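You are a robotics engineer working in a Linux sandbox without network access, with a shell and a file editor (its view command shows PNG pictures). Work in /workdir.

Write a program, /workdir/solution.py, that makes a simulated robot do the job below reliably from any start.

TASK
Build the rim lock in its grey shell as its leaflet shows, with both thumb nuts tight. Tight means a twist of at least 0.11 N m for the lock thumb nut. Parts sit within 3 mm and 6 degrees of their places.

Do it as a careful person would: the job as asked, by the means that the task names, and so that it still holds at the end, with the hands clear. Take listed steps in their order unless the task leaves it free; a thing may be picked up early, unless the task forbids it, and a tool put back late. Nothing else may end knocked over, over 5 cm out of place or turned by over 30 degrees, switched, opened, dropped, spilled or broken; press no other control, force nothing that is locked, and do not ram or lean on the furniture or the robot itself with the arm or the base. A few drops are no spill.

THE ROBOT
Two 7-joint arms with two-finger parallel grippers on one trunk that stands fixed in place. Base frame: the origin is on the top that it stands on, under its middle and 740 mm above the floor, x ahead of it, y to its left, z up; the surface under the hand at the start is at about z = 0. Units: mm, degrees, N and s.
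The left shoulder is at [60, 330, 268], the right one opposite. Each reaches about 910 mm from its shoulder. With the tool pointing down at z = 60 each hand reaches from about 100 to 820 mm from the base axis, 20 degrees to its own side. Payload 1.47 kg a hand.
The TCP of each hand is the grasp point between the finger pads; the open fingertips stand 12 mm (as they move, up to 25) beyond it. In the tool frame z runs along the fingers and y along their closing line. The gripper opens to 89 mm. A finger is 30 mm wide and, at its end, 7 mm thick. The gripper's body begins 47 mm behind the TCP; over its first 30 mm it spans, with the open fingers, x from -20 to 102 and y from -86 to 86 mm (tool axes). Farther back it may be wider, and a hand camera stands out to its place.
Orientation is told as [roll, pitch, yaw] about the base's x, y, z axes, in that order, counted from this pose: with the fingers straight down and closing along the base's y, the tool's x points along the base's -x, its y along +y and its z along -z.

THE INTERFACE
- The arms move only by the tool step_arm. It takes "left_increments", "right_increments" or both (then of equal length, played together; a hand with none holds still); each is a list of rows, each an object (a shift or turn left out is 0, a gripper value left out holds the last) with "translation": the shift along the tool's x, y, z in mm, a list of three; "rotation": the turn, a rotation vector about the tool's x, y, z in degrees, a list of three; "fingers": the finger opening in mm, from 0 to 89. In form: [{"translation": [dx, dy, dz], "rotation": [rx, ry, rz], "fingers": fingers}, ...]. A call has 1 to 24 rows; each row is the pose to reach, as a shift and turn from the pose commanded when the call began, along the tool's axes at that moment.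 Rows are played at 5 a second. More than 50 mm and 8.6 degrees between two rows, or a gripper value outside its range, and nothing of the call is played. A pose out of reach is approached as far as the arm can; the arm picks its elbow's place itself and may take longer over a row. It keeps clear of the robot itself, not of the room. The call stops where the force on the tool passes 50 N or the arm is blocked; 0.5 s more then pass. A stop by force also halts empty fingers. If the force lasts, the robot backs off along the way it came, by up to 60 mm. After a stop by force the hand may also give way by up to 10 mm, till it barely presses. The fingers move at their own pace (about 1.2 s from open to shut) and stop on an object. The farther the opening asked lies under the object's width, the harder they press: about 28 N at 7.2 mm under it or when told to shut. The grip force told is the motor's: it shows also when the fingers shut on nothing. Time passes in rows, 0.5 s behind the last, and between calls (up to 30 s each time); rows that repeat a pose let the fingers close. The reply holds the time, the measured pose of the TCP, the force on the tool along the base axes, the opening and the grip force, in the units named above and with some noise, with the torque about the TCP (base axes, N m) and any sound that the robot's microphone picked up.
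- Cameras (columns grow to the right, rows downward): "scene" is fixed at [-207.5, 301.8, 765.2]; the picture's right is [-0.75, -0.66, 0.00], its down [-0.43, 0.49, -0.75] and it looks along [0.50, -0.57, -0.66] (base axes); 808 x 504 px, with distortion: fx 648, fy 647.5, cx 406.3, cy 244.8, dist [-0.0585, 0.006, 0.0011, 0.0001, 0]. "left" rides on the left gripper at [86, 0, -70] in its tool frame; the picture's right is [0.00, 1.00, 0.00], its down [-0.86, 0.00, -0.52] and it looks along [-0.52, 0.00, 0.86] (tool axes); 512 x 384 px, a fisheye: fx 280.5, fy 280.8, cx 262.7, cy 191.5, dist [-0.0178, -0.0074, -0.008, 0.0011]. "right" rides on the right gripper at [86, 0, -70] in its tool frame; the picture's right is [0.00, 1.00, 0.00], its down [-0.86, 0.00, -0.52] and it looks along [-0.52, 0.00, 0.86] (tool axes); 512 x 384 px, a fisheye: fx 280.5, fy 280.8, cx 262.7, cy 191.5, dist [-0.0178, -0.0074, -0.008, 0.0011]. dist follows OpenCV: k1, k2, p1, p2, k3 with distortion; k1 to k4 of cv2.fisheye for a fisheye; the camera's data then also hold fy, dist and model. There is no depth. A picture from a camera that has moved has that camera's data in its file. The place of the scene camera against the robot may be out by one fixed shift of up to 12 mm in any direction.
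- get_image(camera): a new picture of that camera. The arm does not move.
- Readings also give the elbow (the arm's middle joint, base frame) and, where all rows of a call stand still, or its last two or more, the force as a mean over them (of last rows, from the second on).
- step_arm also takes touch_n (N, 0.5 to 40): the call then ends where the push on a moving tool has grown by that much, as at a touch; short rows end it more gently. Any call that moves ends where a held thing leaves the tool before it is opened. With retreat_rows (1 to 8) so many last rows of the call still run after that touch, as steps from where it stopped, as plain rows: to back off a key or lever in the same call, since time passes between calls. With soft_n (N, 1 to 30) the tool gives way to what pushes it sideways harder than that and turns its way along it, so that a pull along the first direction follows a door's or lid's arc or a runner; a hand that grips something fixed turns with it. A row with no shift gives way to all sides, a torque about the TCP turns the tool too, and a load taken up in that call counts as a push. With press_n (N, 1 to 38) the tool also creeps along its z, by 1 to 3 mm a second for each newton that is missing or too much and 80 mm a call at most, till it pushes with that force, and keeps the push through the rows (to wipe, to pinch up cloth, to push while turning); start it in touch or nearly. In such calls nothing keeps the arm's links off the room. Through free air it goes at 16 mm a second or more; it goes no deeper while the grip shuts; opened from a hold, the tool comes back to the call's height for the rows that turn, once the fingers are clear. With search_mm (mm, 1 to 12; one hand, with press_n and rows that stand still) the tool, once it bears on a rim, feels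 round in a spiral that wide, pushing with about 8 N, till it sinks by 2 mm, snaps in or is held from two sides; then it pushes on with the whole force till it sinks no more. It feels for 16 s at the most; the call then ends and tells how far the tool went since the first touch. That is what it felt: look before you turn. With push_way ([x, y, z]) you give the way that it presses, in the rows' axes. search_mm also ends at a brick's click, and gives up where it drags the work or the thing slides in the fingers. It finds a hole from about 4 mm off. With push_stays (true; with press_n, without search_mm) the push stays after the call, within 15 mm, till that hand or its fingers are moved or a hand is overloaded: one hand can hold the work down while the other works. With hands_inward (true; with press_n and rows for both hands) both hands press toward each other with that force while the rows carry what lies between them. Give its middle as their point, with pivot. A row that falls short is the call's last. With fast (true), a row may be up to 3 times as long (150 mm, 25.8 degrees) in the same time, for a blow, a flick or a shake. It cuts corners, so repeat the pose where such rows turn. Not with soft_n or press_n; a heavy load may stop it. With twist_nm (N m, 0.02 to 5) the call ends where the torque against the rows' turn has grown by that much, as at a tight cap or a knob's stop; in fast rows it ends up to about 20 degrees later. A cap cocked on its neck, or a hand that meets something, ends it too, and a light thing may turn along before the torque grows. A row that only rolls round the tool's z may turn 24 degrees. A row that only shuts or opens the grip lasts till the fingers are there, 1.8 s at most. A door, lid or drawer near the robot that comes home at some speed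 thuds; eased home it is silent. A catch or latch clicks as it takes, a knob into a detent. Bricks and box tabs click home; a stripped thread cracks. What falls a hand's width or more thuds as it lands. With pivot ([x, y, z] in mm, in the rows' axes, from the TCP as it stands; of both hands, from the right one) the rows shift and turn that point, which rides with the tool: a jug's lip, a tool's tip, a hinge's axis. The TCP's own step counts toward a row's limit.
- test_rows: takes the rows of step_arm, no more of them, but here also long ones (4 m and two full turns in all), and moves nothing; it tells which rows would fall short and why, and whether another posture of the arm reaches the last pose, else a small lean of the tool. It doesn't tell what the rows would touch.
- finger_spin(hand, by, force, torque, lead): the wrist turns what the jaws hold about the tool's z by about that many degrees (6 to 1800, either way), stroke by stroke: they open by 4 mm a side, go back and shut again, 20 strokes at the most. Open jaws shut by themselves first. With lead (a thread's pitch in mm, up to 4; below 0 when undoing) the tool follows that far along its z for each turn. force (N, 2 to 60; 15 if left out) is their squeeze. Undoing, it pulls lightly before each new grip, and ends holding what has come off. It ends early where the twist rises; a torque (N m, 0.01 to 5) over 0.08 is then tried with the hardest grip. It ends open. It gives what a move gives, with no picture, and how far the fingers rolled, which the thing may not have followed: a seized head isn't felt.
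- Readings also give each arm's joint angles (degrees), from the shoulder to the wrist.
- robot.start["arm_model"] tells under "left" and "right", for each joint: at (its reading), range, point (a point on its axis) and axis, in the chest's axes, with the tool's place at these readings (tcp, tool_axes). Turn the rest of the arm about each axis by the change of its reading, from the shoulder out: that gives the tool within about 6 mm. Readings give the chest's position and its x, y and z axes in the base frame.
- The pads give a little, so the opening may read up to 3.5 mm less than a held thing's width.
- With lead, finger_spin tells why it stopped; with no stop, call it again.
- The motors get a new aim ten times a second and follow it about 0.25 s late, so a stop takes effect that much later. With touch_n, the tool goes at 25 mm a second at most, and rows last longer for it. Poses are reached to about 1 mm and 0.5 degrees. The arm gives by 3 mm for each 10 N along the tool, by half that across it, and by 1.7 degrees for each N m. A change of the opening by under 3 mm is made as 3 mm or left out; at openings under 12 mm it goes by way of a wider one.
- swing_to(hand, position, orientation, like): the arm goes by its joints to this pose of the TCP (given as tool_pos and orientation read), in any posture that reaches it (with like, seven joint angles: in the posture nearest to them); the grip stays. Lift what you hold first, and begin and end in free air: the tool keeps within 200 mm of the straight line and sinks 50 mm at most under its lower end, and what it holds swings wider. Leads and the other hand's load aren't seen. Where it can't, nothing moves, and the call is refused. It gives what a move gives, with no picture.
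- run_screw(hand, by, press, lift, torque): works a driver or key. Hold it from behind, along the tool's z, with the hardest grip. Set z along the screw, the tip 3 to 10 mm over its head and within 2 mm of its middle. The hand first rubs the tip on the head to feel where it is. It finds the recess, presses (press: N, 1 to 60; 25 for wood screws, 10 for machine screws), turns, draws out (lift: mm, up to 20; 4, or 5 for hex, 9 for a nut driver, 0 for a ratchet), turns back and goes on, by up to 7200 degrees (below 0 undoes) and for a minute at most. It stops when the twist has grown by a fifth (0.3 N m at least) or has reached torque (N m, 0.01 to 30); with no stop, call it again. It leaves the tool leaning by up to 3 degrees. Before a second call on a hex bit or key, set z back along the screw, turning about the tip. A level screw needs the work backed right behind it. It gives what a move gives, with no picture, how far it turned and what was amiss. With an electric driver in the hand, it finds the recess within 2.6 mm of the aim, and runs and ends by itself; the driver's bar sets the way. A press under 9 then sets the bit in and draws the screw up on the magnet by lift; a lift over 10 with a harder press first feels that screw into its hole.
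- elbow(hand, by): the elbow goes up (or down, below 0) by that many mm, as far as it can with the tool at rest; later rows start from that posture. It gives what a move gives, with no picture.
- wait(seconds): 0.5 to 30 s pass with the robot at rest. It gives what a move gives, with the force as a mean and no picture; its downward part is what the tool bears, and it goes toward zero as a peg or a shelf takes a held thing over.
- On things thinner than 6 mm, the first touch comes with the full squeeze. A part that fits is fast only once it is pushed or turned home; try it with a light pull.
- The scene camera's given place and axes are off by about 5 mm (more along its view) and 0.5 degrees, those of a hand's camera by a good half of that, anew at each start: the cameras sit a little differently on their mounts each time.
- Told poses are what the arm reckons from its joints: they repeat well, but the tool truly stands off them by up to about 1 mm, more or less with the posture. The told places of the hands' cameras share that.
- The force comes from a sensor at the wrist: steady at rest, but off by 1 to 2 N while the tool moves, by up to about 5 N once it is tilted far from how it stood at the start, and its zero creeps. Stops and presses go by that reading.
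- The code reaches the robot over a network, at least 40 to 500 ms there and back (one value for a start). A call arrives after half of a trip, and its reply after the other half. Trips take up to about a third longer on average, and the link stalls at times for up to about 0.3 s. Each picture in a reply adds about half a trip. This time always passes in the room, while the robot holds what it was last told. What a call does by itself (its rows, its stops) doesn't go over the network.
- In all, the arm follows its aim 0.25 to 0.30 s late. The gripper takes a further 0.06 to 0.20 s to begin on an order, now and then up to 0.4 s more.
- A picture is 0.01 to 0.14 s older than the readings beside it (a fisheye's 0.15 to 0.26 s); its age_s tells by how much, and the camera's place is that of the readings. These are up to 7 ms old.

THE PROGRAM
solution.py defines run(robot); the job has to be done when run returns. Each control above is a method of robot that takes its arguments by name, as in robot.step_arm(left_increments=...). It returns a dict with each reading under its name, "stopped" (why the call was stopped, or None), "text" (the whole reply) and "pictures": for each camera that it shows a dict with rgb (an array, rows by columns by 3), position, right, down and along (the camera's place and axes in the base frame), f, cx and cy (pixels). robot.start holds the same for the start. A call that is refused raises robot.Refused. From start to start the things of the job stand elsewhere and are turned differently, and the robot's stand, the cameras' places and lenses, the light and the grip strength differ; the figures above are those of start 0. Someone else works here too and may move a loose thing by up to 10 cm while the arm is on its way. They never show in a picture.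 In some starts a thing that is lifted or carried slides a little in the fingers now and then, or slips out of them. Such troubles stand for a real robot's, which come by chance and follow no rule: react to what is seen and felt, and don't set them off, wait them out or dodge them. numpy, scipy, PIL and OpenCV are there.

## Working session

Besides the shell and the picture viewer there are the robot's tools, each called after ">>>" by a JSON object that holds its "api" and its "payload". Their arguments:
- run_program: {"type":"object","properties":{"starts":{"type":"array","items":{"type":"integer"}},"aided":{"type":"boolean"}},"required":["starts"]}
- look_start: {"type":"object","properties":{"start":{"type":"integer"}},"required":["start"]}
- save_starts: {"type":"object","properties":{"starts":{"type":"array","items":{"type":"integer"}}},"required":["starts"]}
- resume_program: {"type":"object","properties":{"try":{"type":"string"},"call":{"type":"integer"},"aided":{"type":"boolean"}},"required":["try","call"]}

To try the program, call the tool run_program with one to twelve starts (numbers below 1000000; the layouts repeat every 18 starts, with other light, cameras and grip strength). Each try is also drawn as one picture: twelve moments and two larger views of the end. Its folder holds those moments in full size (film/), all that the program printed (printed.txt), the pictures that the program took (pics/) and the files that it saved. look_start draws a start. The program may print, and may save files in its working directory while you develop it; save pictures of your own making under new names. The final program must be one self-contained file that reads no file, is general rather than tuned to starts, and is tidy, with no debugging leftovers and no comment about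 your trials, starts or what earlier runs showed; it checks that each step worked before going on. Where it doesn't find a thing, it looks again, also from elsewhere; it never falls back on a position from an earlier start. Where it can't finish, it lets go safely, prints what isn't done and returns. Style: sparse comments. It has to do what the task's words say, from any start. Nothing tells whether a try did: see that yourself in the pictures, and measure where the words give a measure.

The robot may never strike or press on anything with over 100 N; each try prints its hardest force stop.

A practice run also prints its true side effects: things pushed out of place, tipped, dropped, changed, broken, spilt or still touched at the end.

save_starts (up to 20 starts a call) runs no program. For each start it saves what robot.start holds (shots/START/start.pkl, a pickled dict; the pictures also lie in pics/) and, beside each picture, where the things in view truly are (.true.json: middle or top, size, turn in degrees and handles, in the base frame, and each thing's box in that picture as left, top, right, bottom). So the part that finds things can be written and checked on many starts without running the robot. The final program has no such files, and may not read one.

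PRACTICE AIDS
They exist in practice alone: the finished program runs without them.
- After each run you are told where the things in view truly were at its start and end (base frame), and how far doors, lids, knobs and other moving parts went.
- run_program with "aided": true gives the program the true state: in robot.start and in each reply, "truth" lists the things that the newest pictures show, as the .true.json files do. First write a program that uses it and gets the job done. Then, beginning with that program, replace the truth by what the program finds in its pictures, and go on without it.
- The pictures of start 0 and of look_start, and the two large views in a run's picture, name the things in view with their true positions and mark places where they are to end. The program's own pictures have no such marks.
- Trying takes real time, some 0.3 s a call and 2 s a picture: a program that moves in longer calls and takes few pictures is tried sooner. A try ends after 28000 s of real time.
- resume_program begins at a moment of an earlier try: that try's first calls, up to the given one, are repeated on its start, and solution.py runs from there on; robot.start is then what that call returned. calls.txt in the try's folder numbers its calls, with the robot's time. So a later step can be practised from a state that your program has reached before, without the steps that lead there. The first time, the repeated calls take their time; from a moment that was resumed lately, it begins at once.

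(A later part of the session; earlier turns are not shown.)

```bash
cd /workdir; cat src/g_find.py
```

```text
# ---------------------------------------------------------------- finding the parts

BENCH = (-60, -860), (800, 300)
SURE = 1.0


class Finder(Bench):
    """Looks the bench over and finds the things on it."""

    def polar(self, arm, azimuth, radius, z, lean):
        return frame(arm.base + heading(azimuth) * radius + UP * z, tool(azimuth + 180, lean))

    def make_room(self):
        for arm in (self.idle, self.arm):
            arm.line(raised(arm.aim, max(0, 370 - arm.aim[2, 3])), step=45, rest=0)
        T = self.polar(self.idle, 45, 330, 420, 0)
        self.idle.swing(T, self.idle.posture(T))

    def survey(self, offset=0):
        """New views of the whole bench from high above."""
        places = [(a, 250, 320, 12) for a in (-75, -30, 15, 60)] + [(a, 470, 320, 22) for a in (65, 35, 5, -25, -55)]
        self.views = []
        for azimuth, *rest in places:
            T = self.polar(self.arm, azimuth + offset, *rest)
            if self.arm.aim[2, 3] < 300:
                self.views += self.views_from([T])
            elif self.hop(T, self.arm.posture(T)):
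                self.views.append(self.arm.look())
        self.tint = table_tint(self.views)

    def sweep(self):
        """New views of the whole bench from as low as is safe."""
        points, views = self.obstacles(), []
        for k, (radius, step) in enumerate(((170, 45), (330, 27), (490, 19), (640, 15))):
            for azimuth in np.arange(-100, 85, step)[::(-1) ** k]:
                point = self.arm.base + heading(azimuth) * radius
                if np.all((point[:2] > BENCH[0]) & (point[:2] < BENCH[1])):
                    views += itertools.islice(self.views_from(T for _, _, T in self.viewpoints(point, 230, points)), 1)
        return views

    def find_shell(self):
        shape = self.shell.shape
        found = Chart(self.views, self.tint, *BENCH, 20, 4, self.posts).matches(shape, [flat(0, 0, 22, a) for a in range(0, 360, 6)], 1)
        if not found or found[0][0] < 0.55:
            return False
        poses = [fit(shape, found[0][1] @ flat(0, 0, 0, a), self.views, (9, 9, 0, 0, 0, 5), reaches=(7, 5, 3, 2)) for a in (0, 180)]
        self.shell.pose = max(poses, key=lambda T: self.merit(shape, T, self.views, (), ()))
        return True

    def paper_chart(self, known):
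        chart = Chart(self.views, self.tint, (-200, -900), (900, 640), 2, 4, known)
        chart.layers[PAPER] = ramp(cv2.blur(chart.layers[PAPER], (11, 11)), 0.03, 0.2) * ramp(chart.layers[BARE], 0.8, 0.4)
        return chart

    def find_leaflets(self):
        """The nearest leaflet is fitted with its slope; any other big sheet counts as a block of its height."""
        shape, known = leaflet_shape(), self.posts + [self.shell.cloud]
        self.tall = []
        for score, T in self.paper_chart(known).matches(shape, [flat(0, 0, 0, a) for a in range(0, 360, 3)], 1):
            if score > 0.5:
                self.tall.append(apply(fit(shape, T, self.views, (8, 8, 0, 0, 0, 3), reaches=(9, 7, 5, 3, 2)), leaflet_skin()))
        chart = self.paper_chart(known + self.tall)
        rest = chart.points[::3, ::3][ndimage.binary_opening(chart.layers[PAPER] > 0.6, np.ones((13, 13)))[::3, ::3]]
        self.blocks = np.vstack([rest + UP * z for z in range(10, 275, 22)])

    def measure_shell(self):
        """Views the shell from all round and feels its floor, which also tells how the camera sits on the hand."""
        arm, shell = self.arm, self.shell
        centre, points, views = shell.pose[:3, 3] + UP * 10, self.obstacles(), []
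        out = bearing(centre - arm.base) + 180
        for spin, pitch, roll in ((-100, 0, 0), (-100, 25, 0), (-55, -10, 0), (0, -15, 0), (0, 15, 0), (0, 5, 20), (0, 5, -20),
                                  (50, 10, 0), (100, -15, 0), (100, 25, 0), (100, 0, 0)):
            T = viewing(centre, tool(out + spin, pitch, roll), 185, 25)
            if arm.posture(T) is not None and self.is_free(T, points, 15, 85):
                views += self.views_from([T])
        shell.pose = calibrate(shell.shape, shell.pose, views, 3)
        T = min((shell.pose @ frame((50, 0, reach_of_tips(0)), tool(a)) for a in range(0, 360, 90)), key=lambda T: gap(arm.aim, T)[1] +
                500 * (not self.can_work_at(T)))
        arm.grip(0, 1)
        self.travel(raised(T, 60))
        if arm.feel(raised(T, 7), 4) or arm.feel(raised(T, -6)):
            miss = arm.pose[2, 3] - T[2, 3]
            note("floor", miss, arm.mount)  # DEBUG
            if abs(miss) < 3:
                shell.pose = calibrate(shell.shape, raised(shell.pose, miss), views, 0, (3, 2, 1.5, 1.5))
        self.move(raised(T, 60), fingers=89)
        self.table = shell.pose[2, 3] - 22
        note("calibrated", len(views), arm.mount, shell.pose[:3, 3], yaw_of(shell.pose), agreement(shell.shape, shell.pose, views))  # DEBUG

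    def merit(self, shape, T, views, others, known):
        """How well colours and edges in the views bear out the shape at T, from 0 to 2."""
        scores, weights = np.array([likeness(shape, T, view, self.tint, known) for view in views]).T
        return scores @ weights / (weights.sum() + 10) + agreement(shape, T, views, others)[0]

    def refine(self, part, T, views, reaches=(6, 4, 3, 2, 1.5, 1.5)):
        tilt = part.tilts
        return fit(part.shape, T, views, (4, 4, 0.3 + tilt, tilt, tilt, 8 * (part.period > 1)), self.things(part), reaches, axes=frame(T[:3, 3]))

    def search(self, part, views, low, high, cell, known):
        """The likeliest places of the part in this area, as (merit, pose), best first."""
        found, others = [], self.things(part)
        for rest in part.rests:
            chart = Chart(views, self.tint, low, high, rest[2, 3] + part.face, cell * (1 + (part.length > 140)), known)
            step = min(30, int(700 / part.length))
            for _, T in chart.matches(part.shape, [flat(0, 0, self.table, a) @ rest for a in range(0, part.period, step)], 5):
                point = T[:3, 3] + UP * part.face
                near = [view for view in views if view.shows(view.pixels(point))]
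                near = sorted(near, key=lambda view: np.linalg.norm(view.eye - point))[:4]
                if near:
                    poses = [self.refine(part, frame(T[:3, 3], turn(UP * a) @ T[:3, :3]), near) for a in part.doubts]
                    found.append(max(((self.merit(part.shape, P, near, others, known), P) for P in poses), key=lambda pair: pair[0]))
        return sorted(found, key=lambda pair: -pair[0])

    def clouds(self, *but):
        return self.posts + self.tall + [part.cloud for part in self.located(*but)]

    def spot_parts(self):
        """Rough places for all parts, the plainest first."""
        for part in sorted(self.parts, key=lambda part: -part.length * (1 + 2 * (part.period == 90))):
            if not part.seated:
                found = self.search(part, self.views, *BENCH, 2, self.clouds(part))
                part.pose = found[0][1] if found and found[0][0] > 0.9 else None
        note("spotted", [part.name for part in self.parts if part.pose is None], "missing")  # DEBUG

    def inspect(self, point, low=False):
        """Views a point closely from two sides."""
        points = self.obstacles()
        options = low and list(self.viewpoints(point - UP * 15, 195, points, 42)) or list(self.viewpoints(point, 170, points))
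        side, views = 70 * np.sign(wrist_turn(self.arm.base, self.arm.aim) + 1e-6), []
        for spin in (side, -side):
            options.sort(key=lambda o: abs(o[0] - spin) + 3 * abs(o[1]) + 500 * (gap(o[2], self.arm.aim)[1] < 10) * len(views))
            views += itertools.islice(self.views_from(T for _, _, T in options), 1)
        if not views:
            raise NoWay("there is no place from which to see it")
        return views

    def recognise(self, part, views, point):
        """Looks for the part in close views of a point."""
        known = self.posts + self.tall + [other.cloud for other in self.located(part) if np.linalg.norm(other.middle - point) > 25]
        found = self.search(part, views, point[:2] - 130, point[:2] + 130, 1.5, known)
        note("  recognise", [(m, *T[:3, 3]) for m, T in found[:2]])  # DEBUG
        found = [(merit - np.linalg.norm(apply(T, part.centre) - point) / 1000, T) for merit, T in found if merit > SURE]
        part.pose = max(found, key=lambda pair: pair[0])[1] if found else None
        return bool(found)

    def guesses(self, part):
        """Places where the part may be, with ever more effort."""
        if part.pose is not None:
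            yield part.middle
        self.survey(10)
        self.spot_parts()
        if part.pose is not None:
            yield part.middle
        views = self.sweep()
        for merit, T in self.search(part, views, *BENCH, 2, self.posts + self.tall + [self.shell.cloud])[:3]:
            if merit > 0.8:
                yield apply(T, part.centre)

    def find(self, part):
        """Fixes the part's pose from close by. Returns the views that show it."""
        for point in self.guesses(part):
            for _ in range(2):
                views = self.inspect(point, part.period == 90)
                if not self.recognise(part, views, point):
                    break
                if np.linalg.norm(part.middle - point) < 40:
                    return views
                point = part.middle
        raise Trouble(f"the {part.name} is not to be found")

    def clutter(self, views, low, high, *but):
        """A chart's points at table height and which of them hold something unknown."""
        chart = Chart(self.views + views, self.tint, low, high, 1, 3, self.posts + [part.cloud for part in self.located(*but)])
        taken = ndimage.binary_erosion(ndimage.binary_opening(chart.seen & (chart.layers[BARE] < 0.4), np.ones((3, 3))))
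        return chart, taken
```

```bash
cd /workdir; cat src/h_work.py
```

```text
# ---------------------------------------------------------------- choosing a grip

LEANS = (0, 12, -12, 22, -22, 32, -32)
NUDGES = [(0, 0, 0)] + [(x * r, y * r, 0) for r in (0.8, 1.5) for x, y in ((0, 1), (0, -1), (1, 0), (-1, 0))]
TWISTS = [(0, 0, 0), (0, 0, 7), (0, 0, -7)] + NUDGES[1:5] + [(0, 0, a * side) for a in (15, 23, 31, 39) for side in (1, -1)]


class Plan:
    """A grip in use. hold is the tool's pose in the part's frame."""

    def __init__(self, grip, extra, skew, lean):
        self.grip, self.key, self.lean, self.skew = grip, (grip.across + extra + skew, lean), lean, skew
        self.hold = grip.hold(extra + skew, lean)
        self.span = grip.width / np.cos(np.radians(skew)) + 28 * abs(np.tan(np.radians(skew)))
        self.cost = abs(lean) / 4 + abs(skew) / 2
        self.opening, self.seat = None, None


class Planner(Finder):
    """Chooses how to take a part and where to put it."""

    def around(self, T, *but):
        points = self.obstacles(*but)
        return points[np.linalg.norm(points[:, :2] - T[:2, 3], axis=1) < 300]

    def wrist_cost(self, T):
        return (wrist_turn(self.arm.base, T) / 80) ** 2

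    def seat_for(self, part, plan, points):
        """The best of the part's equal seats for this grip and its cost; no seat if the grip won't do in the shell."""
        if plan.grip.spare is not None and (part.period == 90 or not (plan.lean or plan.skew)):
            tools = [(self.shell.pose @ seat @ plan.hold, seat) for seat in part.seats()]
            for T, seat in sorted(tools, key=lambda pair: self.wrist_cost(pair[0]))[:3]:
                if self.can_work_at(T) and room_for(raised(T, part.drop), plan.grip.width + 2 * plan.grip.spare, points) > -1.2:
                    return seat, self.wrist_cost(T)
        return None, 100 if part.period == 90 else 15

    def neighbours(self, part, views):
        """The known things near a part, and the unknown ones as columns."""
        points = self.around(part.pose, part)
        if part.pose[2, 3] > 5:
            return points
        chart, taken = self.clutter(views, part.middle[:2] - 90, part.middle[:2] + 90)
        feet = chart.points[taken]
        for other in self.located():
            feet = feet[np.min([other.shape.depth(apply(inv(other.pose), feet + UP * z)) for z in (0, 10)], 0) > 4]
        return np.vstack([points] + [feet + UP * z for z in (1, 10, 20, 30, 38)])

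    def choose(self, part, views, failed):
        """The cheapest way to take the part from where it lies."""
        near, inside, best = self.neighbours(part, views), self.around(self.shell.pose, part), None
        plans = [Plan(grip, extra, skew, lean) for grip in part.grips for extra in grip.turns for lean in LEANS
                 for skew in ((0,) if grip.turns is AROUND else (0, 15, -15, 28, -28))]
        for plan in plans:
            plan.cost += self.wrist_cost(part.pose @ plan.hold) + 3 * (part.name == "cover") * abs(heading(plan.key[0] - 18)[1])
            plan.cost += sum(25 * np.exp(-(wrap(plan.key[0] - turned) / 25) ** 2 - ((plan.lean - lean) / 8) ** 2) for turned, lean in failed)
        for plan in sorted(plans, key=lambda plan: plan.cost):
            grip, T = plan.grip, part.pose @ plan.hold
            if best and plan.cost > best.cost:
                break
            if plan.span > 82 or lowest(T, grip.width, 4) < 12 or not self.can_work_at(T):
                continue
            low = T if grip.floor is None else raised(T, grip.floor - grip.tip + 1)
            for spare in (5, 2.5):
                plan.opening = plan.span + 2 * spare
                room = min(room_for(pose, plan.opening, near) for pose in (low, backed(T, 20), backed(T, 45)))
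                if room > 1.5:
                    break
            if (plan.lean or plan.skew) and room_for(plan.hold, plan.opening, part.skin) < 0.5:
                continue
            plan.seat, cost = self.seat_for(part, plan, inside)
            plan.cost += cost + max(0, 6 - room) / 2 + (room < 0.5) * (20 - 3 * room)
            if not best or plan.cost < best.cost:
                best = plan
        if not best:
            raise Trouble(f"the {part.name} is out of reach")
        note("  plan", best.key, "cost", best.cost, "opening", best.opening, "seat", best.seat is not None)  # DEBUG
        return best

    def free_places(self, part):
        """Poses on bare table from which the held part is easily taken again, best first."""
        chart, taken = self.clutter([], *BENCH)
        spots = chart.points[::6, ::6].reshape(-1, 3) * (1, 1, 0)
        room = 3 * ndimage.distance_transform_edt(~taken & chart.seen)[::6, ::6].ravel() - part.length / 2
        points = self.obstacles()
        room = np.minimum(room, spatial.cKDTree(points[::4, :2]).query(spots[:, :2])[0] - part.length / 2)
        cost = np.abs(np.linalg.norm(spots - self.arm.base, axis=1) - 380) / 40 + np.linalg.norm(spots - self.arm.aim[:3, 3], axis=1) / 120
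        cost += np.maximum(0, 45 - room) / 3 + 100 * (room < 15)
        grip, inside = part.grips[0], self.around(self.shell.pose)
        again = [plan for plan in (Plan(grip, extra, 0, 0) for extra in grip.turns[::max(1, len(grip.turns) // 4)]) if self.seat_for(part, plan, inside)[0] is not None]
        for spot in spots[np.argsort(cost)[:40]]:
            poses = [flat(*spot, a) @ frame(-part.centre * (1, 1, 0)) for a in range(0, 360, 20)]
            for P in sorted(poses, key=lambda P: self.wrist_cost(P @ inv(self.inside)) + min([self.wrist_cost(P @ plan.hold) for plan in again] or [0]))[:4]:
                T = P @ inv(self.inside)
                if self.can_work_at(T) and min(room_for(pose, self.arm.width + 12, points) for pose in (T, backed(T, 45))) > 8:
                    yield P
                    break


# ---------------------------------------------------------------- picking and placing

class Worker(Planner):
    """Takes the parts up and sets them in."""

    upset = False

    def holds(self):
        return self.held is not None and self.arm.width > self.plan.grip.width - 4

    def pick(self, part, plan, views):
        arm, grip = self.arm, plan.grip
        self.travel(backed(part.pose @ plan.hold, 45))
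        view = arm.look()
        pose = self.refine(part, part.pose, views + [view])
        pose = fit(part.shape, pose, [view], (0.3, 0.3, 0, 0, 0, 0), self.things(part), (3, 2, 1.5))
        merit = self.merit(part.shape, pose, [view], self.things(part), ())
        note("  pick", merit, truth_error(self, part))  # DEBUG
        if merit < 0.6:
            raise Trouble(f"the {part.name} is no longer where it was")
        part.pose, T = pose, pose @ plan.hold
        self.move(arm.toward(backed(T, 32)), rest=4, fingers=plan.opening)
        if grip.floor is None:
            if arm.feel(backed(T, 20), 4) or arm.feel(T):
                raise Trouble(f"the fingers met something above the {part.name}")
        else:
            low = raised(T, grip.floor - grip.tip)
            touched = arm.feel(backed(low, 8), 4) or arm.feel(low) or arm.feel(raised(low, -4))
            miss = arm.pose[2, 3] - reach_of_tips(arm.width) + reach_of_tips(grip.width) - low[2, 3]
            note("  floor", touched, miss)  # DEBUG
            if miss > 3:
                raise Trouble(f"the fingers met something above the {part.name}")
            if touched and not plan.lean:
                part.pose, T = raised(part.pose, miss), raised(T, miss)
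        arm.settle(T)
        if gap(arm.pose, T)[0] > 2:
            raise Trouble(f"the hand does not get to the {part.name}")
        arm.grip(max(grip.width - 8, 0), 4)
        note("  width", arm.width)  # DEBUG
        if not grip.width - 3.5 < arm.width < plan.span + 2.5:
            raise Trouble(f"the {part.name} is not between the fingers")
        view = arm.look()
        axes = flat(*apply(view.hand, UP * reach_of_tips(arm.width)), bearing(view.hand[:3, 1]) - 90)
        tilt, spin = part.tilts / 3, {1: 0, 90: 6}.get(part.period, 1.5 + abs(plan.skew) / 4)
        poses = [fit(part.shape, axes @ flat(0, 0, 0, a) @ inv(axes) @ part.pose, [view], (0.3, 0.5, 0, tilt, tilt, spin), axes=axes,
                     reaches=(4, 3, 2, 1.5)) for a in {0, plan.skew / 2, plan.skew}]
        part.pose = max(poses, key=lambda pose: agreement(part.shape, pose, [view])[0])
        self.held, self.plan, self.inside = part, plan, inv(view.hand) @ part.pose
        self.match = agreement(part.shape, part.pose, [view])[0]
        note("  gripped", untwist(inv(axes) @ part.pose @ plan.hold @ inv(T) @ axes), self.match, truth_in_hand(self, part.pose))  # DEBUG
        self.move(raised(arm.aim, 8), rest=0, step=8)
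        self.move(backed(arm.aim, 40), rest=0)

    def see_held(self, view):
        """Follows the part where it has plainly slid in the fingers. False if it can't be made out."""
        part, hand = self.held, view.hand
        if not self.holds():
            raise Trouble(f"the {part.name} has slipped out")
        axes, kept = hand @ frame((0, 0, reach_of_tips(self.arm.width) - 5)), hand @ self.inside
        part.pose, best = kept, agreement(part.shape, kept, [view])[0]
        wide = part.length > 140
        sigma, reaches = ((3, 1, 2, 3, 3, 3), (12, 9, 6, 4, 3, 2, 1.5)) if wide else ((2, 0.3, 0.3, 0.3, 2, 0.3), (6, 4, 3, 2, 1.5, 1.5))
        for k, (z, x, a) in enumerate(itertools.product((0, 2, 4.5), (0, 3, -3), (0, 5, -5))):
            if k and best > 0.7 * self.match:
                break
            pose = fit(part.shape, axes @ twist(np.array([x, 0, z, 0, a, 0])) @ inv(axes) @ kept, [view], sigma, axes=axes, reaches=reaches)
            match = agreement(part.shape, pose, [view])[0]
            if match > max(best + 0.12, 0.8 * self.match * (k > 0)) and np.abs(apply(pose, part.skin) - apply(kept, part.skin)).max() > 1.2 - wide:
                part.pose, best = pose, match
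            note("    in hand", k, best, match, untwist(inv(axes) @ pose @ inv(kept) @ axes), part.pose is not kept, truth_in_hand(self, part.pose)) if k == 0 or part.pose is pose else 0  # DEBUG
        self.inside = inv(hand) @ part.pose
        return best > 0.5 * self.match

    def watch(self, view):
        if not self.see_held(view) or abs(tilt_of(self.inside @ self.plan.hold)) > 7:
            raise Trouble(f"the {self.held.name} has turned in the fingers")

    def see_shell(self, view):
        """Where the shell appears from the arm's present posture."""
        others = [part.thing for part in self.parts if part.seated or part is self.held]
        self.drift = fit_group([self.shell.thing], [view], (0.3, 0.3, 0, 0, 0, 0.05), self.shell.pose, others, (3, 2, 1.5))
        note("    shell", untwist(inv(self.shell.pose) @ self.drift @ self.shell.pose), agreement(self.shell.shape, self.drift @ self.shell.pose, [view], others))  # DEBUG

    def target(self):
        part, seat = self.held, self.plan.seat
        if part.period == 90:
            follower = self.named["follower"]
            return follower.pose @ inv(follower.seat) @ seat
        return self.shell.pose @ seat

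    def over(self, height, nudge=(0, 0, 0)):
        """The tool's pose that holds the part this high over its seat."""
        return self.drift @ self.target() @ flat(*nudge[:2], height, nudge[2]) @ inv(self.inside)

    def line_up(self, part, heights):
        arm = self.arm
        for k, height in enumerate(heights):
            self.move(arm.toward(self.over(height)), rest=0)
            view = arm.look()
            self.watch(view)
            self.see_shell(view)
            if k and gap(arm.pose, self.over(height))[0] < 0.5:
                break
        arm.settle(self.over(heights[-1]))

    def height(self):
        return self.arm.pose[2, 3] - self.over(0)[2, 3]

    def lower(self, part, nudge):
        """Lowers the part until it bears on something. True if it is far enough down."""
        arm = self.arm
        for force in (3, 5):
            arm.feel(self.over(-3, nudge), force=force)
            note("  down", nudge, self.height(), untwist(inv(self.over(0, nudge)) @ arm.pose)[:2], arm.force)  # DEBUG
            if not self.holds():
                raise Trouble(f"the {part.name} has slipped out")
            if self.height() < part.drop + 2.4:
                return True
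        return False

    def set_in(self, part):
        arm, near = self.arm, part.clears + 4
        self.drift = np.eye(4)
        self.travel(self.over(max(near + 15, 45 - part.seat[2, 3])))
        self.line_up(part, (near + 15, near, near))
        for k, nudge in enumerate(TWISTS if part.period == 90 else NUDGES):
            if k:
                self.move(raised(arm.aim, 3), step=3)
                if k % 2:
                    self.watch(arm.look())
                arm.settle(self.over(self.height(), nudge))
            if self.lower(part, nudge):
                return
        raise Trouble(f"the {part.name} does not go in")

    def let_go(self, pose, spare):
        arm, part = self.arm, self.held
        arm.play([raised(arm.aim, 0.3)] * 4, max(arm.width, self.plan.grip.width) + 2 * spare)
        self.held, part.pose = None, pose
        self.back_off()

    def back_off(self):
        arm = self.arm
        arm.aim = arm.pose
        arm.line(backed(arm.aim, 48), rest=0, step=12)
        arm.grip(89, 1)

    def put_down(self, part):
        """Sets the held part on a free spot of the table."""
        arm = self.arm
        if not self.see_held(arm.look()) or tilt_of(self.inside @ self.plan.hold) > 12:
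            self.inside = inv(self.plan.hold)
        for P in itertools.islice(self.free_places(part), 6):
            T = raised(P, self.table) @ inv(self.inside)
            try:
                self.travel(raised(T, 45))
            except NoWay:
                continue
            if not arm.feel(raised(T, 10), 4):
                arm.feel(raised(T, -5))
            note("  put down", P[:2, 3], arm.pose[2, 3] - T[2, 3])  # DEBUG
            if arm.pose[2, 3] < T[2, 3] + 15:
                return self.let_go(P, 5)
            self.move(raised(T, 45))
        raise Trouble(f"there is no room for the {part.name}")

    def tighten(self, part):
        arm = self.arm
        for _ in range(4):
            reply = self.link.call("finger_spin", hand=arm.name, by=1800, torque=0.16, lead=1.0, force=15)
            note({k: v for k, v in reply.items() if not k.startswith(("left", "right", "chest", "text", "truth", "pictures"))}, arm.pose[:3, 3] - self.over(0)[:3, 3])  # DEBUG
            arm.aim = arm.pose
            if reply["stopped"]:
                break

    def check(self, part):
        """Whether the part sits in its place, seen from two sides."""
        seat = part.pose
        views = self.inspect(part.middle)
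        others = self.things(part)
        part.pose = fit(part.shape, seat, views, (2, 2, 0.7, 1, 1, 4 * (not part.is_nut)), others, (5, 4, 3, 2, 1.5, 1.5))
        error = untwist(inv(seat) @ part.pose)
        note("  check", error, self.merit(part.shape, part.pose, views, others, ()), agreement(part.shape, part.pose, views, others), truth_error(self, part))  # DEBUG
        return np.linalg.norm(error[:3]) < 2.2 and np.linalg.norm(error[3:]) < 4.5

    def recover(self):
        """After a mishap, empties the hand and gets it clear."""
        arm = self.arm
        if not self.upset:
            return
        arm.aim = arm.pose
        if self.holds():
            arm.line(raised(arm.aim, max(0, 58 - (arm.aim @ self.inside)[2, 3])), step=10)
            self.put_down(self.held)
        else:
            if self.held:
                self.held.pose = flat(*(arm.pose @ self.inside)[:2, 3])
            self.held = None
            if arm.aim[2, 3] < 100:
                arm.grip(arm.width + 6, 3)
                self.back_off()
            arm.grip(89, 1)
        self.upset = False

    def install(self, part):
        failed = []
        for _ in range(8):
            try:
                self.recover()
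                views = self.find(part)
                plan = self.choose(part, views, failed)
                failed.append(plan.key)
                self.pick(part, plan, views)
                failed.clear()
                if plan.seat is None:
                    self.put_down(part)
                    continue
                self.set_in(part)
                if part.is_nut:
                    self.tighten(part)
                self.let_go(self.target(), plan.grip.spare)
                part.seated = self.check(part)
                if part.seated:
                    return
                return  # DEBUG
            except Trouble as trouble:
                print(f"{trouble}; trying again")
                self.upset = True
        raise Trouble(f"the {part.name} is not in its place")

    def build(self):
        self.make_room()
        for offset in (0, 15, -15):
            self.survey(offset)
            if self.find_shell():
                break
        else:
            raise Trouble("the shell is not to be found")
        self.find_leaflets()
        self.measure_shell()
        self.spot_parts()
        for part in self.parts:
            note("==", part.name, self.link.readings["time_s"], len(LOG)); TAG[0] = part.name  # DEBUG
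            self.install(part)
            part.seated = True  # DEBUG


def run(robot):
    worker = Worker(robot)
    try:
        worker.build()
    except Trouble as trouble:
        print(f"Not done: {trouble}.")
    finally:  # DEBUG
        dump()  # DEBUG
```

```bash
cd /workdir; cat dev/hooks.py dev/lib.py build.sh; cat dev/u7.py; ls runs | tail -30; nproc
```

```text
import pickle, time
LOG=[]; TAG=['']; TRUTH={}
np.set_printoptions(precision=2,suppress=True,linewidth=200)
def _fmt(x):
    if isinstance(x,(float,np.floating)): return f'{x:.2f}'
    if isinstance(x,(tuple,list,np.ndarray)): return '('+' '.join(_fmt(y) for y in x)+')'
    return str(x)
def note(*a):
    with open('notes.txt','a') as f: f.write(' '.join(_fmt(x) for x in a)+'\n')
_print=print
def print(*a): note('!!',*a); _print(*a)
def log_view(self,r):
    T=self.pose
    LOG.append(dict(tag=TAG[0],hand=self.name,pic=r['pictures'][self.name],p=T[:3,3],R=T[:3,:3],w=self.width,q=self.joints,truth=r.get('truth'),mount=self.mount.copy(),t=self.link.readings['time_s']))
def dump(): pickle.dump(LOG,open('log.pkl','wb'))
TRUE_NAME={'dead bolt':'dead bolt','brass lever':'brass lock lever','black lever':'black lock lever','copper lever':'copper lock lever','latch bolt':'latch bolt','follower':'lock follower','latch spring':'latch spring','cover':'lock cover','knob':'door knob','first thumb nut':'lock thumb nut','second thumb nut':'lock thumb nut'}
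def true_things(l):
    tr=l['truth'] or []
    return tr['things'] if isinstance(tr,dict) else tr
def truth_error(b,part):
    c=[t for t in true_things(LOG[-1]) if t['name']==TRUE_NAME[part.name]]
    if not c: return ''
    t=min(c,key=lambda t:np.linalg.norm(t['centre']-part.middle))
    return f"[#{len(LOG)-1} true {t['centre']} yaw {t['yaw']} tilt {t['tilt']} | est {part.middle.round(1)} {yaw_of(part.pose):.1f}]"
def truth_in_hand(b,pose):
    part=b.held; c=[t for t in true_things(LOG[-1]) if t['name']==TRUE_NAME[part.name]]
    if not c: return ''
    m=apply(pose,part.centre); t=min(c,key=lambda t:np.linalg.norm(t['centre']-m))
    return f"[#{len(LOG)-1} d {(t['centre']-m).round(1)} dyaw {wrap(t['yaw']-yaw_of(pose)):.0f} tilt {t['tilt']}/{tilt_of(pose):.1f}]"
def dump():
    for l in LOG:
        l['pic']=dict(l['pic']); 
    pickle.dump(LOG,open('log.pkl','wb'))
import glob,pickle,json,sys,time
for _f in sorted(glob.glob('/workdir/src/*.py')): exec(compile(open(_f).read(),_f,'exec'))
from geo import save,tile,grid
np.set_printoptions(precision=2,suppress=True,linewidth=160)
def load(run,mounts=None):
    L=pickle.load(open((glob.glob(f'/workdir/runs/{run}/log.pkl') or glob.glob(f'/workdir/runs/{run}*/log.pkl'))[0],'rb'))
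    mounts=mounts or {'left':np.zeros(6),'right':np.zeros(6)}
    for l in L: l['view']=View(l['pic'],mounts[l['hand']],frame(l['p'],l['R']),l['w'])
    return L,mounts
def draw(view,things,z=3,crop=True,g=0.7,size=None,others=()):
    pts=[]
    for i,(s,T) in enumerate(things):
        _,P,uv,n=view.edges(s,T,[t for j,t in enumerate(things) if j!=i]+list(others)); pts.append(uv)
    allp=np.vstack(pts); h,w=view.rgb.shape[:2]
    x0,y0,x1,y1=0,0,w,h
    if crop and len(allp):
        x0,y0=np.maximum(allp.min(0)-12,0).astype(int); x1,y1=np.minimum(allp.max(0)+12,(w,h)).astype(int)
    if size: z=size/max(x1-x0,y1-y0)
    im=cv2.resize((255*(view.rgb[y0:y1,x0:x1]/255.)**g).astype(np.uint8),None,fx=z,fy=z,interpolation=cv2.INTER_CUBIC)
    cols=[(255,0,255),(0,255,255),(255,0,0),(0,255,0),(0,0,255),(255,255,0)]
    for i,uv in enumerate(pts):
        for u,v in (uv-(x0,y0)+0.5)*z-0.5: cv2.circle(im,(int(round(u)),int(round(v))),1,cols[i%6],-1)
    return im
def fitdims(make,prm,free,sets,reaches=(4,3,2,2,1.5,1.5),psig=(5,5,0.0,0,0,5)):
    """sets: list of [T, views]; per-view slack is free"""
    prm=dict(prm); counts=[]; orig=Shape.count
    def rec(self,l): counts.append(orig(self,l)); return counts[-1]
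    Shape.count=rec; make(**prm)
    def build(p):
        it=iter(counts); Shape.count=lambda self,l: next(it); s=make(**p); return s
    views=[v for _,vs in sets for v in vs]; nf=len(free); p0=dict(prm)
    sigma=np.r_[[3.]*nf,list(psig)*len(sets),([0.25]*3+[0.04]*3)*len(views)]
    for reach in reaches:
        s=build(prm); ds=[build({**prm,k:prm[k]+0.01}) for k in free]; rows=[];offs=[];ws=[]; i=0
        for j,(T,vs) in enumerate(sets):
            for v in vs:
                idx,P,uv,n=v.edges(s,T)
                if len(P):
                    off,st=v.nearest_edges(uv,n,reach); pull=v.pull(P,uv,n); J=np.zeros((len(P),len(sigma))); eye=apply(inv(T),v.eye)
                    for k,d in enumerate(ds):
                        e=d.edges(eye)[0]
                        if len(e)==len(s.edges(eye)[0]): J[:,k]=np.sum((apply(T,e[idx])-P)/0.01*pull,1)
                    J[:,nf+6*j:nf+6*j+6]=motion_rows(P,pull,T); o=nf+6*len(sets)+6*i; J[:,o:o+6]=-motion_rows(P,pull,v.pose)
                    rows.append(J);offs.append(off);ws.append(edge_weight(st))
                i+=1
        state=np.r_[[prm[k]-p0[k] for k in free],np.zeros(6*len(sets)),np.concatenate([v.slack for v in views])]
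        st=robust_step(np.vstack(rows),np.concatenate(offs),np.concatenate(ws),state,sigma,reach/2)
        for k,key in enumerate(free): prm[key]+=st[k]
        for j in range(len(sets)): sets[j][0]=sets[j][0]@twist(st[nf+6*j:nf+6*j+6])
        for i,v in enumerate(views): o=nf+6*len(sets)+6*i; v.slack+=st[o:o+6]
    Shape.count=orig
    print({k:round(float(prm[k]),2) for k in free})
    return prm
SHORT={'dead bolt':'dead bolt','brass lock lever':'brass lever','black lock lever':'black lever','copper lock lever':'copper lever','latch bolt':'latch','lock follower':'follower','latch spring':'spring','lock cover':'cover','door knob':'knob','lock thumb nut':'nut','rim lock leaflet':'leaflet'}
def high(n): return load(f'01[01]_start{n}/'[:-1]+'/..' if 0 else (f'010_start{n}' if n<9 else f'011_start{n}'))
def truths(L):
    th={}
    for l in L:
        tr=l['truth'] or []
        for t in (tr['things'] if isinstance(tr,dict) else tr):
            if t['name'] in SHORT and not any(u['name']==t['name'] and np.linalg.norm(np.subtract(u['centre'],t['centre']))<5 for u in th.values()): th[len(th)]=t
    return [(SHORT[t['name']],t) for t in th.values()]
def note(*a): print(*a)
class FakeRobot:
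    class Refused(Exception): pass
    def __init__(s,n): s.start=pickle.load(open(f'/workdir/shots/{n%18}/start.pkl','rb'))
import re
def recal(run):
    L,m=load(run)
    line=[l for l in open(f'/workdir/runs/{run}/notes.txt') if l.startswith('calibrated')][0]
    nums=[float(x) for x in re.findall(r'-?\d+\.?\d*',line)]; n=int(nums[0]); S0=flat(*nums[7:11])
    vs=[l['view'] for l in L[9:9+n]]
    S=calibrate(shell_shape(),S0,vs,0)
    return L,m,S
def true_of(l,name):
    tr=l['truth'] or []
    return [t for t in (tr['things'] if isinstance(tr,dict) else tr) if t['name']==name]
#!/bin/bash
# ./build.sh [dev files...]  -> dev build;  ./build.sh final -> tidy build
cd /workdir
if [ "$1" = final ]; then cat src/*.py | grep -v '# DEBUG$' > solution.py; else cat src/*.py dev/hooks.py "$@" > solution.py; fi
python -m pyflakes solution.py 2>/dev/null | head; python -c "compile(open('solution.py').read(),'s','exec')"; wc -l solution.py
import sys; sys.path.insert(0,'/workdir/dev')
from lib import *
note=lambda *a:0
for n in range(18):
    L,m=high(n); w=Worker(FakeRobot(n)); w.views=[l['view'] for l in L if l['hand']=='right']; w.tint=table_tint(w.views)
    w.find_shell(); w.find_leaflets(); out=[]
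    pts=w.around(w.shell.pose)
    for p in w.parts:
        g=p.grips[0]; ok=[e for e in g.turns if w.seat_for(p,Plan(g,e,0,0),pts)[0] is not None]
        out.append(len(ok))
        p.pose=w.shell.pose@p.seat; pts=w.around(w.shell.pose)
    print(n,w.shell.pose[:2,3].round(),round(yaw_of(w.shell.pose)),out)
011_start10
011_start11
011_start12
011_start13
011_start14
011_start15
011_start16
011_start17
011_start9
012_start0
013_start0
014_start0
015_start0
015_start1
015_start2
016_start0
016_start1
016_start2
017_start0
017_start1
017_start2
017_start3
018_start1
018_start2
018_start4
018_start5
018_start6
018_start7
018_start8
018_start9
2
```

View /workdir/start0/pics/000_scene.png

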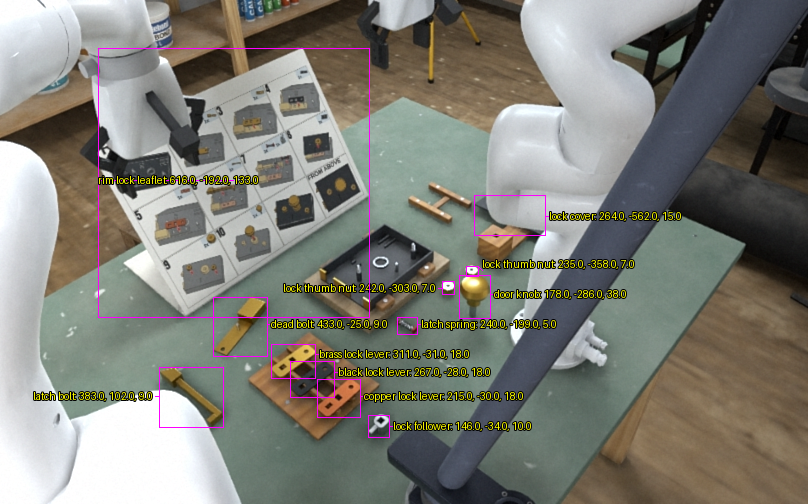

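```bash
cd /workdir; python dev/u7.py; ls runs/018_start1; grep -v "^    shell\|in hand 0.*False\|changed by" runs/018_start1/notes.txt | cut -c1-200
```

```text
0 [ 355. -251.] -90 [2, 2, 2, 2, 2, 2, 1, 20, 24, 24, 24]
1 [ 349. -251.] -90 [2, 2, 2, 2, 2, 2, 1, 20, 24, 24, 24]
2 [ 349. -251.] -90 [2, 2, 2, 2, 2, 2, 1, 20, 24, 24, 24]
3 [ 350. -247.] -90 [2, 2, 2, 2, 2, 2, 1, 20, 24, 24, 24]
4 [ 352. -248.] -90 [2, 2, 2, 2, 2, 2, 1, 20, 24, 24, 24]
5 [349.  46.] 0 [2, 2, 2, 2, 2, 2, 2, 20, 24, 24, 24]
6 [ 348. -353.] -90 [1, 2, 2, 2, 2, 2, 1, 20, 24, 24, 24]
7 [ 300. -349.] -90 [0, 0, 0, 0, 2, 2, 1, 20, 24, 24, 24]
8 [ 349. -251.] -90 [2, 2, 2, 2, 2, 2, 1, 20, 24, 24, 24]
9 [ 349. -449.] -90 [1, 2, 2, 2, 2, 2, 1, 21, 24, 24, 24]
10 [ 354. -248.] -90 [2, 2, 2, 2, 2, 2, 1, 20, 24, 24, 24]
11 [ 351. -250.] -90 [2, 2, 2, 2, 2, 2, 1, 20, 24, 24, 24]
12 [ 352. -250.] -90 [2, 2, 2, 2, 2, 2, 1, 20, 24, 24, 24]
13 [ 349. -353.] -90 [1, 2, 2, 2, 2, 2, 1, 20, 24, 24, 24]
14 [ 348. -350.] -90 [1, 2, 2, 2, 2, 2, 1, 20, 24, 24, 24]
15 [ 353. -350.] -90 [1, 2, 2, 2, 2, 2, 1, 20, 24, 24, 24]
16 [ 348. -248.] -90 [2, 2, 2, 2, 2, 2, 1, 20, 24, 24, 24]
17 [ 350. -251.] -90 [2, 2, 2, 2, 2, 2, 1, 20, 24, 24, 24]
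calls.txt
film
film.png
log.pkl
notes.txt
pics
printed.txt
solution.py
floor -0.68 (0.14 -0.18 -6.31 -0.21 0.01 0.15)
calibrated 11 (0.15 -0.49 -5.73 -0.22 0.01 0.15) (349.23 -250.73 21.74) -89.93 (0.81 8839)
spotted () missing
== dead bolt 95.60 20
  recognise ((1.74 376.27 104.55 0.22) (0.32 330.40 -22.84 -0.62))
  plan (0 0) cost 1.58 opening 49.00 seat True
  pick 1.72 [#22 true [376.0, 106.0, 9.0] yaw 60.0 tilt 0 | est [376.3 104.7   8.5] 59.7]
  width 38.90
  gripped (0.39 0.43 -0.00 0.00 0.00 0.27) 0.79 [#23 d [-0.6  0.9  0.7] dyaw 0 tilt 0/0.0]
  down (0 0 0) 0.75 (-0.22 0.28) (0.10 -0.20 -1.80)
  check (0.33 0.13 0.92 0.38 -0.48 -0.36) 1.57 (0.74 552) [#27 true [322.0, -220.0, 31.0] yaw -90.0 tilt 0 | est [ 321.3 -220.6   30.9] -90.3]
== brass lever 189.10 28
  recognise ((1.71 324.81 -30.93 16.07) (0.97 325.12 -50.05 16.08))
  plan (90 0) cost 1.11 opening 34.30 seat True
  pick 1.86 [#30 true [325.0, -30.0, 18.0] yaw -90.0 tilt 0 | est [324.8 -30.9  17.6] -89.8]
  floor True 0.02
  width 23.90
  gripped (0.10 0.26 -0.00 0.00 0.00 -0.11) 0.77 [#31 d [0.1 1.  0.3] dyaw 0 tilt 0/0.0]
  down (0 0 0) 9.11 (0.25 0.08) (0.00 -0.10 0.40)
  check (-0.69 0.16 0.29 0.06 -0.34 -0.69) 1.66 (0.83 305) [#35 true [321.0, -243.0, 27.0] yaw -89.0 tilt 0 | est [ 320.6 -243.    26.5] -88.7]
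== black lever 252.60 36
  recognise ((1.41 269.01 -21.51 15.54) (0.82 264.47 -20.14 -0.07))
  plan (90 0) cost 0.97 opening 34.30 seat True
  pick 1.22 [#38 true [269.0, -21.0, 18.0] yaw -92.0 tilt 0 | est [269.  -21.5  17. ] -91.4]
  floor True 0.47
  width 23.90
  gripped (-0.11 -0.50 0.00 0.00 0.00 0.06) 0.74 [#39 d [0.6 0.7 0.4] dyaw 0 tilt 0/0.0]
  down (0 0 0) 6.34 (-0.49 0.34) (0.00 -0.40 0.70)
  check (0.17 0.03 -0.08 0.11 0.08 -0.66) 0.78 (0.58 303) [#44 true [322.0, -243.0, 30.0] yaw -90.0 tilt 0 | est [ 321.2 -243.8   29.2] -90.5]
== copper lever 315.00 45
  recognise ((1.70 214.32 -24.61 15.85) (0.75 207.70 -24.23 -0.19))
  plan (90 0) cost 1.02 opening 34.30 seat True
  pick 1.75 [#47 true [214.0, -24.0, 18.0] yaw -81.0 tilt 0 | est [214.3 -24.6  17.4] -80.8]
  floor True 0.11
  width 23.90
  gripped (0.85 0.09 -0.00 0.00 0.00 -0.10) 0.75 [#48 d [0.2 0.5 0.5] dyaw -0 tilt 0/0.0]
  down (0 0 0) 2.87 (0.17 0.75) (-0.30 -0.20 0.50)
  check (-0.10 0.66 0.84 0.08 0.13 -0.29) 1.64 (0.87 344) [#52 true [322.0, -243.0, 33.0] yaw -89.0 tilt 0 | est [ 321.5 -243.6   33.1] -89.3]
== latch bolt 373.90 53
  recognise ((1.69 417.62 -112.65 -0.07) (0.42 497.84 -112.94 -0.21))
  plan (90 0) cost 0.81 opening 18.20 seat True
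  pick 1.68 [#55 true [417.0, -108.0, 9.0] yaw -167.0 tilt 0 | est [ 416.8 -108.7    8.2] -166.7]
  floor True 0.03
  width 8.00
  gripped (0.37 0.34 -0.00 0.00 0.00 -0.03) 0.77 [#56 d [0.5 1.  0.7] dyaw -0 tilt 0/0.0]
  down (0 0 0) 19.86 (0.28 0.99) (-0.50 -0.50 0.70)
  down (0 0 0) 19.76 (-0.22 1.19) (-0.10 -0.40 0.60)
  down (0.00 0.80 0) 3.96 (-0.12 -0.09) (-0.70 -0.10 -1.00)
  down (0.00 0.80 0) 0.26 (-0.02 -0.41) (-0.80 -0.30 -0.40)
  check (0.03 0.40 0.10 0.07 -0.11 -0.03) 1.44 (0.68 549) [#61 true [379.0, -223.0, 31.0] yaw -90.0 tilt 0 | est [ 378.7 -223.9   30.1] -90.0]
== latch spring 447.10 62
  recognise ((1.64 215.48 -216.96 0.03) (0.86 218.96 -187.33 -0.16))
  plan (270 -12) cost 20.37 opening 19.70 seat False
  pick 1.57 [#64 true [216.0, -216.0, 5.0] yaw -97.0 tilt 0 | est [ 215.5 -217.     4.8] 82.6]
  floor True 0.02
  width 8.80
  gripped (0.23 0.08 0.00 0.00 -0.00 -0.31) 0.70 [#65 d [ 0.9  1.4 -0.1] dyaw 180 tilt 0/0.0]
  put down (138.00 40.00) 0.57
  recognise ((1.65 138.14 40.10 -0.24) (0.85 143.86 69.61 -0.26))
  plan (270 0) cost 1.15 opening 19.70 seat True
  pick 1.67 [#69 true [138.0, 41.0, 5.0] yaw -100.0 tilt 0 | est [138.1  40.1   4.6] 80.2]
  floor True 0.27
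  width 10.10
  gripped (-0.07 0.33 -0.00 0.00 0.00 -0.79) 0.78 [#70 d [0.5 1.  0.1] dyaw -180 tilt 0/0.0]
  down (0 0 0) 1.87 (0.08 -0.31) (0.00 -0.40 -0.10)
  check (0.31 0.51 0.50 0.07 0.30 0.31) 1.42 (0.74 131) [#74 true [383.0, -306.0, 27.0] yaw -90.0 tilt 0 | est [ 381.9 -306.2   27. ] 90.4]
== follower 556.60 75
  recognise ((1.42 152.14 -60.67 -0.10) (0.19 188.31 -136.44 -0.29))
  plan (180 0) cost 15.15 opening 28.30 seat False
  pick 1.43 [#77 true [149.0, -65.0, 10.0] yaw 146.0 tilt 0 | est [148.6 -66.2   9.7] 147.2]
  floor True 0.04
  width 18.10
  gripped (0.27 -0.01 -0.00 0.00 0.00 -0.37) 0.76 [#78 d [0.7 1.3 0.2] dyaw -0 tilt 0/0.0]
  put down (144.43 38.87) -0.10
  recognise ((1.46 144.47 39.30 -0.13) (0.45 234.88 -34.25 -0.25))
  plan (0 0) cost 1.40 opening 28.30 seat True
  pick 1.39 [#82 true [138.0, 41.0, 10.0] yaw 80.0 tilt 0 | est [138.   40.4   9.7] 80.5]
  floor True 0.10
  width 18.10
  gripped (0.11 -0.06 -0.00 0.00 0.00 -0.17) 0.69 [#83 d [-0.1  0.6  0.1] dyaw -0 tilt 0/0.0]
  down (0 0 0) 0.16 (-0.39 -0.07) (0.10 -0.40 0.50)
  check (-0.24 -0.63 0.41 0.01 -0.26 -0.88) 1.06 (0.81 170) [#88 true [360.0, -262.0, 32.0] yaw -90.0 tilt 0 | est [ 359.1 -262.5   32. ] -90.8]
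== cover 674.00 89
  recognise ((1.65 375.95 -499.95 11.91))
  plan (18 0) cost 0.54 opening 42.20 seat True
  pick 1.71 [#91 true [377.0, -500.0, 20.0] yaw -79.0 tilt 0 | est [ 376.  -500.    19.9] -79.0]
  floor True -0.05
  width 31.30
  gripped (-0.14 0.19 0.00 0.02 -0.05 0.42) 0.81 [#92 d [ 1.2  0.5 -0. ] dyaw -0 tilt 0/0.1]
    in hand 0 0.68 0.68 (0.40 -0.01 0.02 -0.83 -0.79 -3.11) True [#93 d [ 0.1  0.1 -0.4] dyaw -0 tilt 1/1.3]
  down (0 0 0) 0.67 (-0.03 -0.08) (-0.20 -0.20 -3.00)
  check (-0.10 -0.13 0.39 -0.04 -0.17 -0.01) 1.73 (0.82 508) [#96 true [350.0, -250.0, 50.0] yaw -90.0 tilt 0 | est [ 349.1 -250.6   50.1] -89.9]
== first thumb nut 735.70 97
  recognise ((1.72 118.36 -217.82 0.16) (0.60 230.13 -179.13 -0.24))
  plan (345 -22) cost 20.51 opening 29.30 seat False
  pick 1.69 [#99 true [119.0, -217.0, 7.0] yaw -146.0 tilt 0 | est [ 118.4 -217.8    7.2] 0.0]
  floor True 0.40
  width 18.90
  gripped (-0.09 -0.21 0.00 -0.00 0.00 0.00) 0.68 [#100 d [-0.4  0.6 -0.4] dyaw -146 tilt 0/0.0]
  put down (138.00 40.00) 0.74
  recognise ((1.69 137.94 40.18 -0.19) (0.36 237.67 -37.98 -0.27))
  plan (345 0) cost 0.01 opening 29.30 seat True
  pick 1.69 [#104 true [138.0, 41.0, 7.0] yaw -146.0 tilt 0 | est [137.9  40.2   6.8] 0.0]
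  floor True -0.01
  width 18.90
  gripped (0.02 0.03 0.00 0.00 0.00 0.00) 0.70 [#105 d [0.2 0.9 0.1] dyaw -146 tilt 0/0.0]
  down (0 0 0) 5.54 (-0.17 0.21) (0.30 -0.50 -0.10)
{'stopped': None, 'time_s': 891.1, 'fingers rolled': 1090.0, 'strokes': 7} (0.80 -0.25 3.84)
{'stopped': None, 'time_s': 951.5, 'fingers rolled': 900.0, 'strokes': 6} (0.00 -0.45 2.44)
{'stopped': 'the twist at the wrist rose to the torque asked for', 'time_s': 984.2, 'fingers rolled': 183.0, 'strokes': 4} (0.90 -0.25 1.74)
  check (0.22 0.18 0.48 -0.07 -0.33 0.00) 1.56 (0.84 170) [#109 true [353.0, -210.0, 52.0] yaw 147.0 tilt 0 | est [ 352.4 -210.7   52. ] -59.9]
== second thumb nut 999.00 110
  recognise ((1.61 456.89 -293.63 -0.05) (0.42 415.26 -342.18 -0.25))
  plan (315 0) cost 1.84 opening 29.30 seat True
  pick 1.68 [#112 true [458.0, -293.0, 7.0] yaw -113.0 tilt 0 | est [ 456.9 -293.6    6.9] 0.0]
  floor True -0.03
  width 17.60
  gripped (0.17 0.18 0.00 0.00 0.00 0.00) 0.71 [#113 d [1.  0.7 0.1] dyaw -113 tilt 0/0.0]
  down (0 0 0) 5.32 (-0.03 -0.25) (0.10 0.00 0.30)
{'stopped': None, 'time_s': 1108.3, 'fingers rolled': 1090.0, 'strokes': 7} (0.67 0.06 3.12)
{'stopped': None, 'time_s': 1168.6, 'fingers rolled': 900.0, 'strokes': 6} (0.67 0.16 0.22)
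{'stopped': 'the twist at the wrist rose to the torque asked for', 'time_s': 1193.4, 'fingers rolled': 146.0, 'strokes': 3} (0.67 -0.04 0.22)
  check (-0.48 0.10 0.62 -0.28 -0.15 -0.00) 1.64 (0.86 170) [#118 true [322.0, -308.0, 52.0] yaw -169.0 tilt 0 | est [ 321.  -308.4   52.2] -44.9]
== knob 1207.80 119
  recognise ((1.57 196.73 -140.01 0.39) (0.11 302.24 -192.09 -0.25))
  plan (285 0) cost 0.02 opening 56.80 seat True
  pick 1.66 [#121 true [197.0, -139.0, 38.0] yaw -85.0 tilt 0 | est [ 196.7 -140.    37.9] 28.0]
  width 46.40
  gripped (-0.27 -0.26 0.00 0.00 0.00 -6.92) 0.66 [#122 d [0.6 0.7 0. ] dyaw -104 tilt 0/0.0]
  down (0 0 0) 13.42 (0.60 0.14) (0.40 0.20 0.10)
  down (0 0 0) 13.32 (0.36 -0.06) (0.10 0.10 0.20)
  down (0 0 7) -0.28 (0.15 0.09) (0.80 0.80 0.00)
  check (-0.58 0.04 -0.45 0.58 0.33 -0.01) 1.64 (0.76 264) [#127 true [353.0, -262.0, 64.0] yaw -98.0 tilt 0 | est [ 352.3 -262.6   63.7] -0.8]
```

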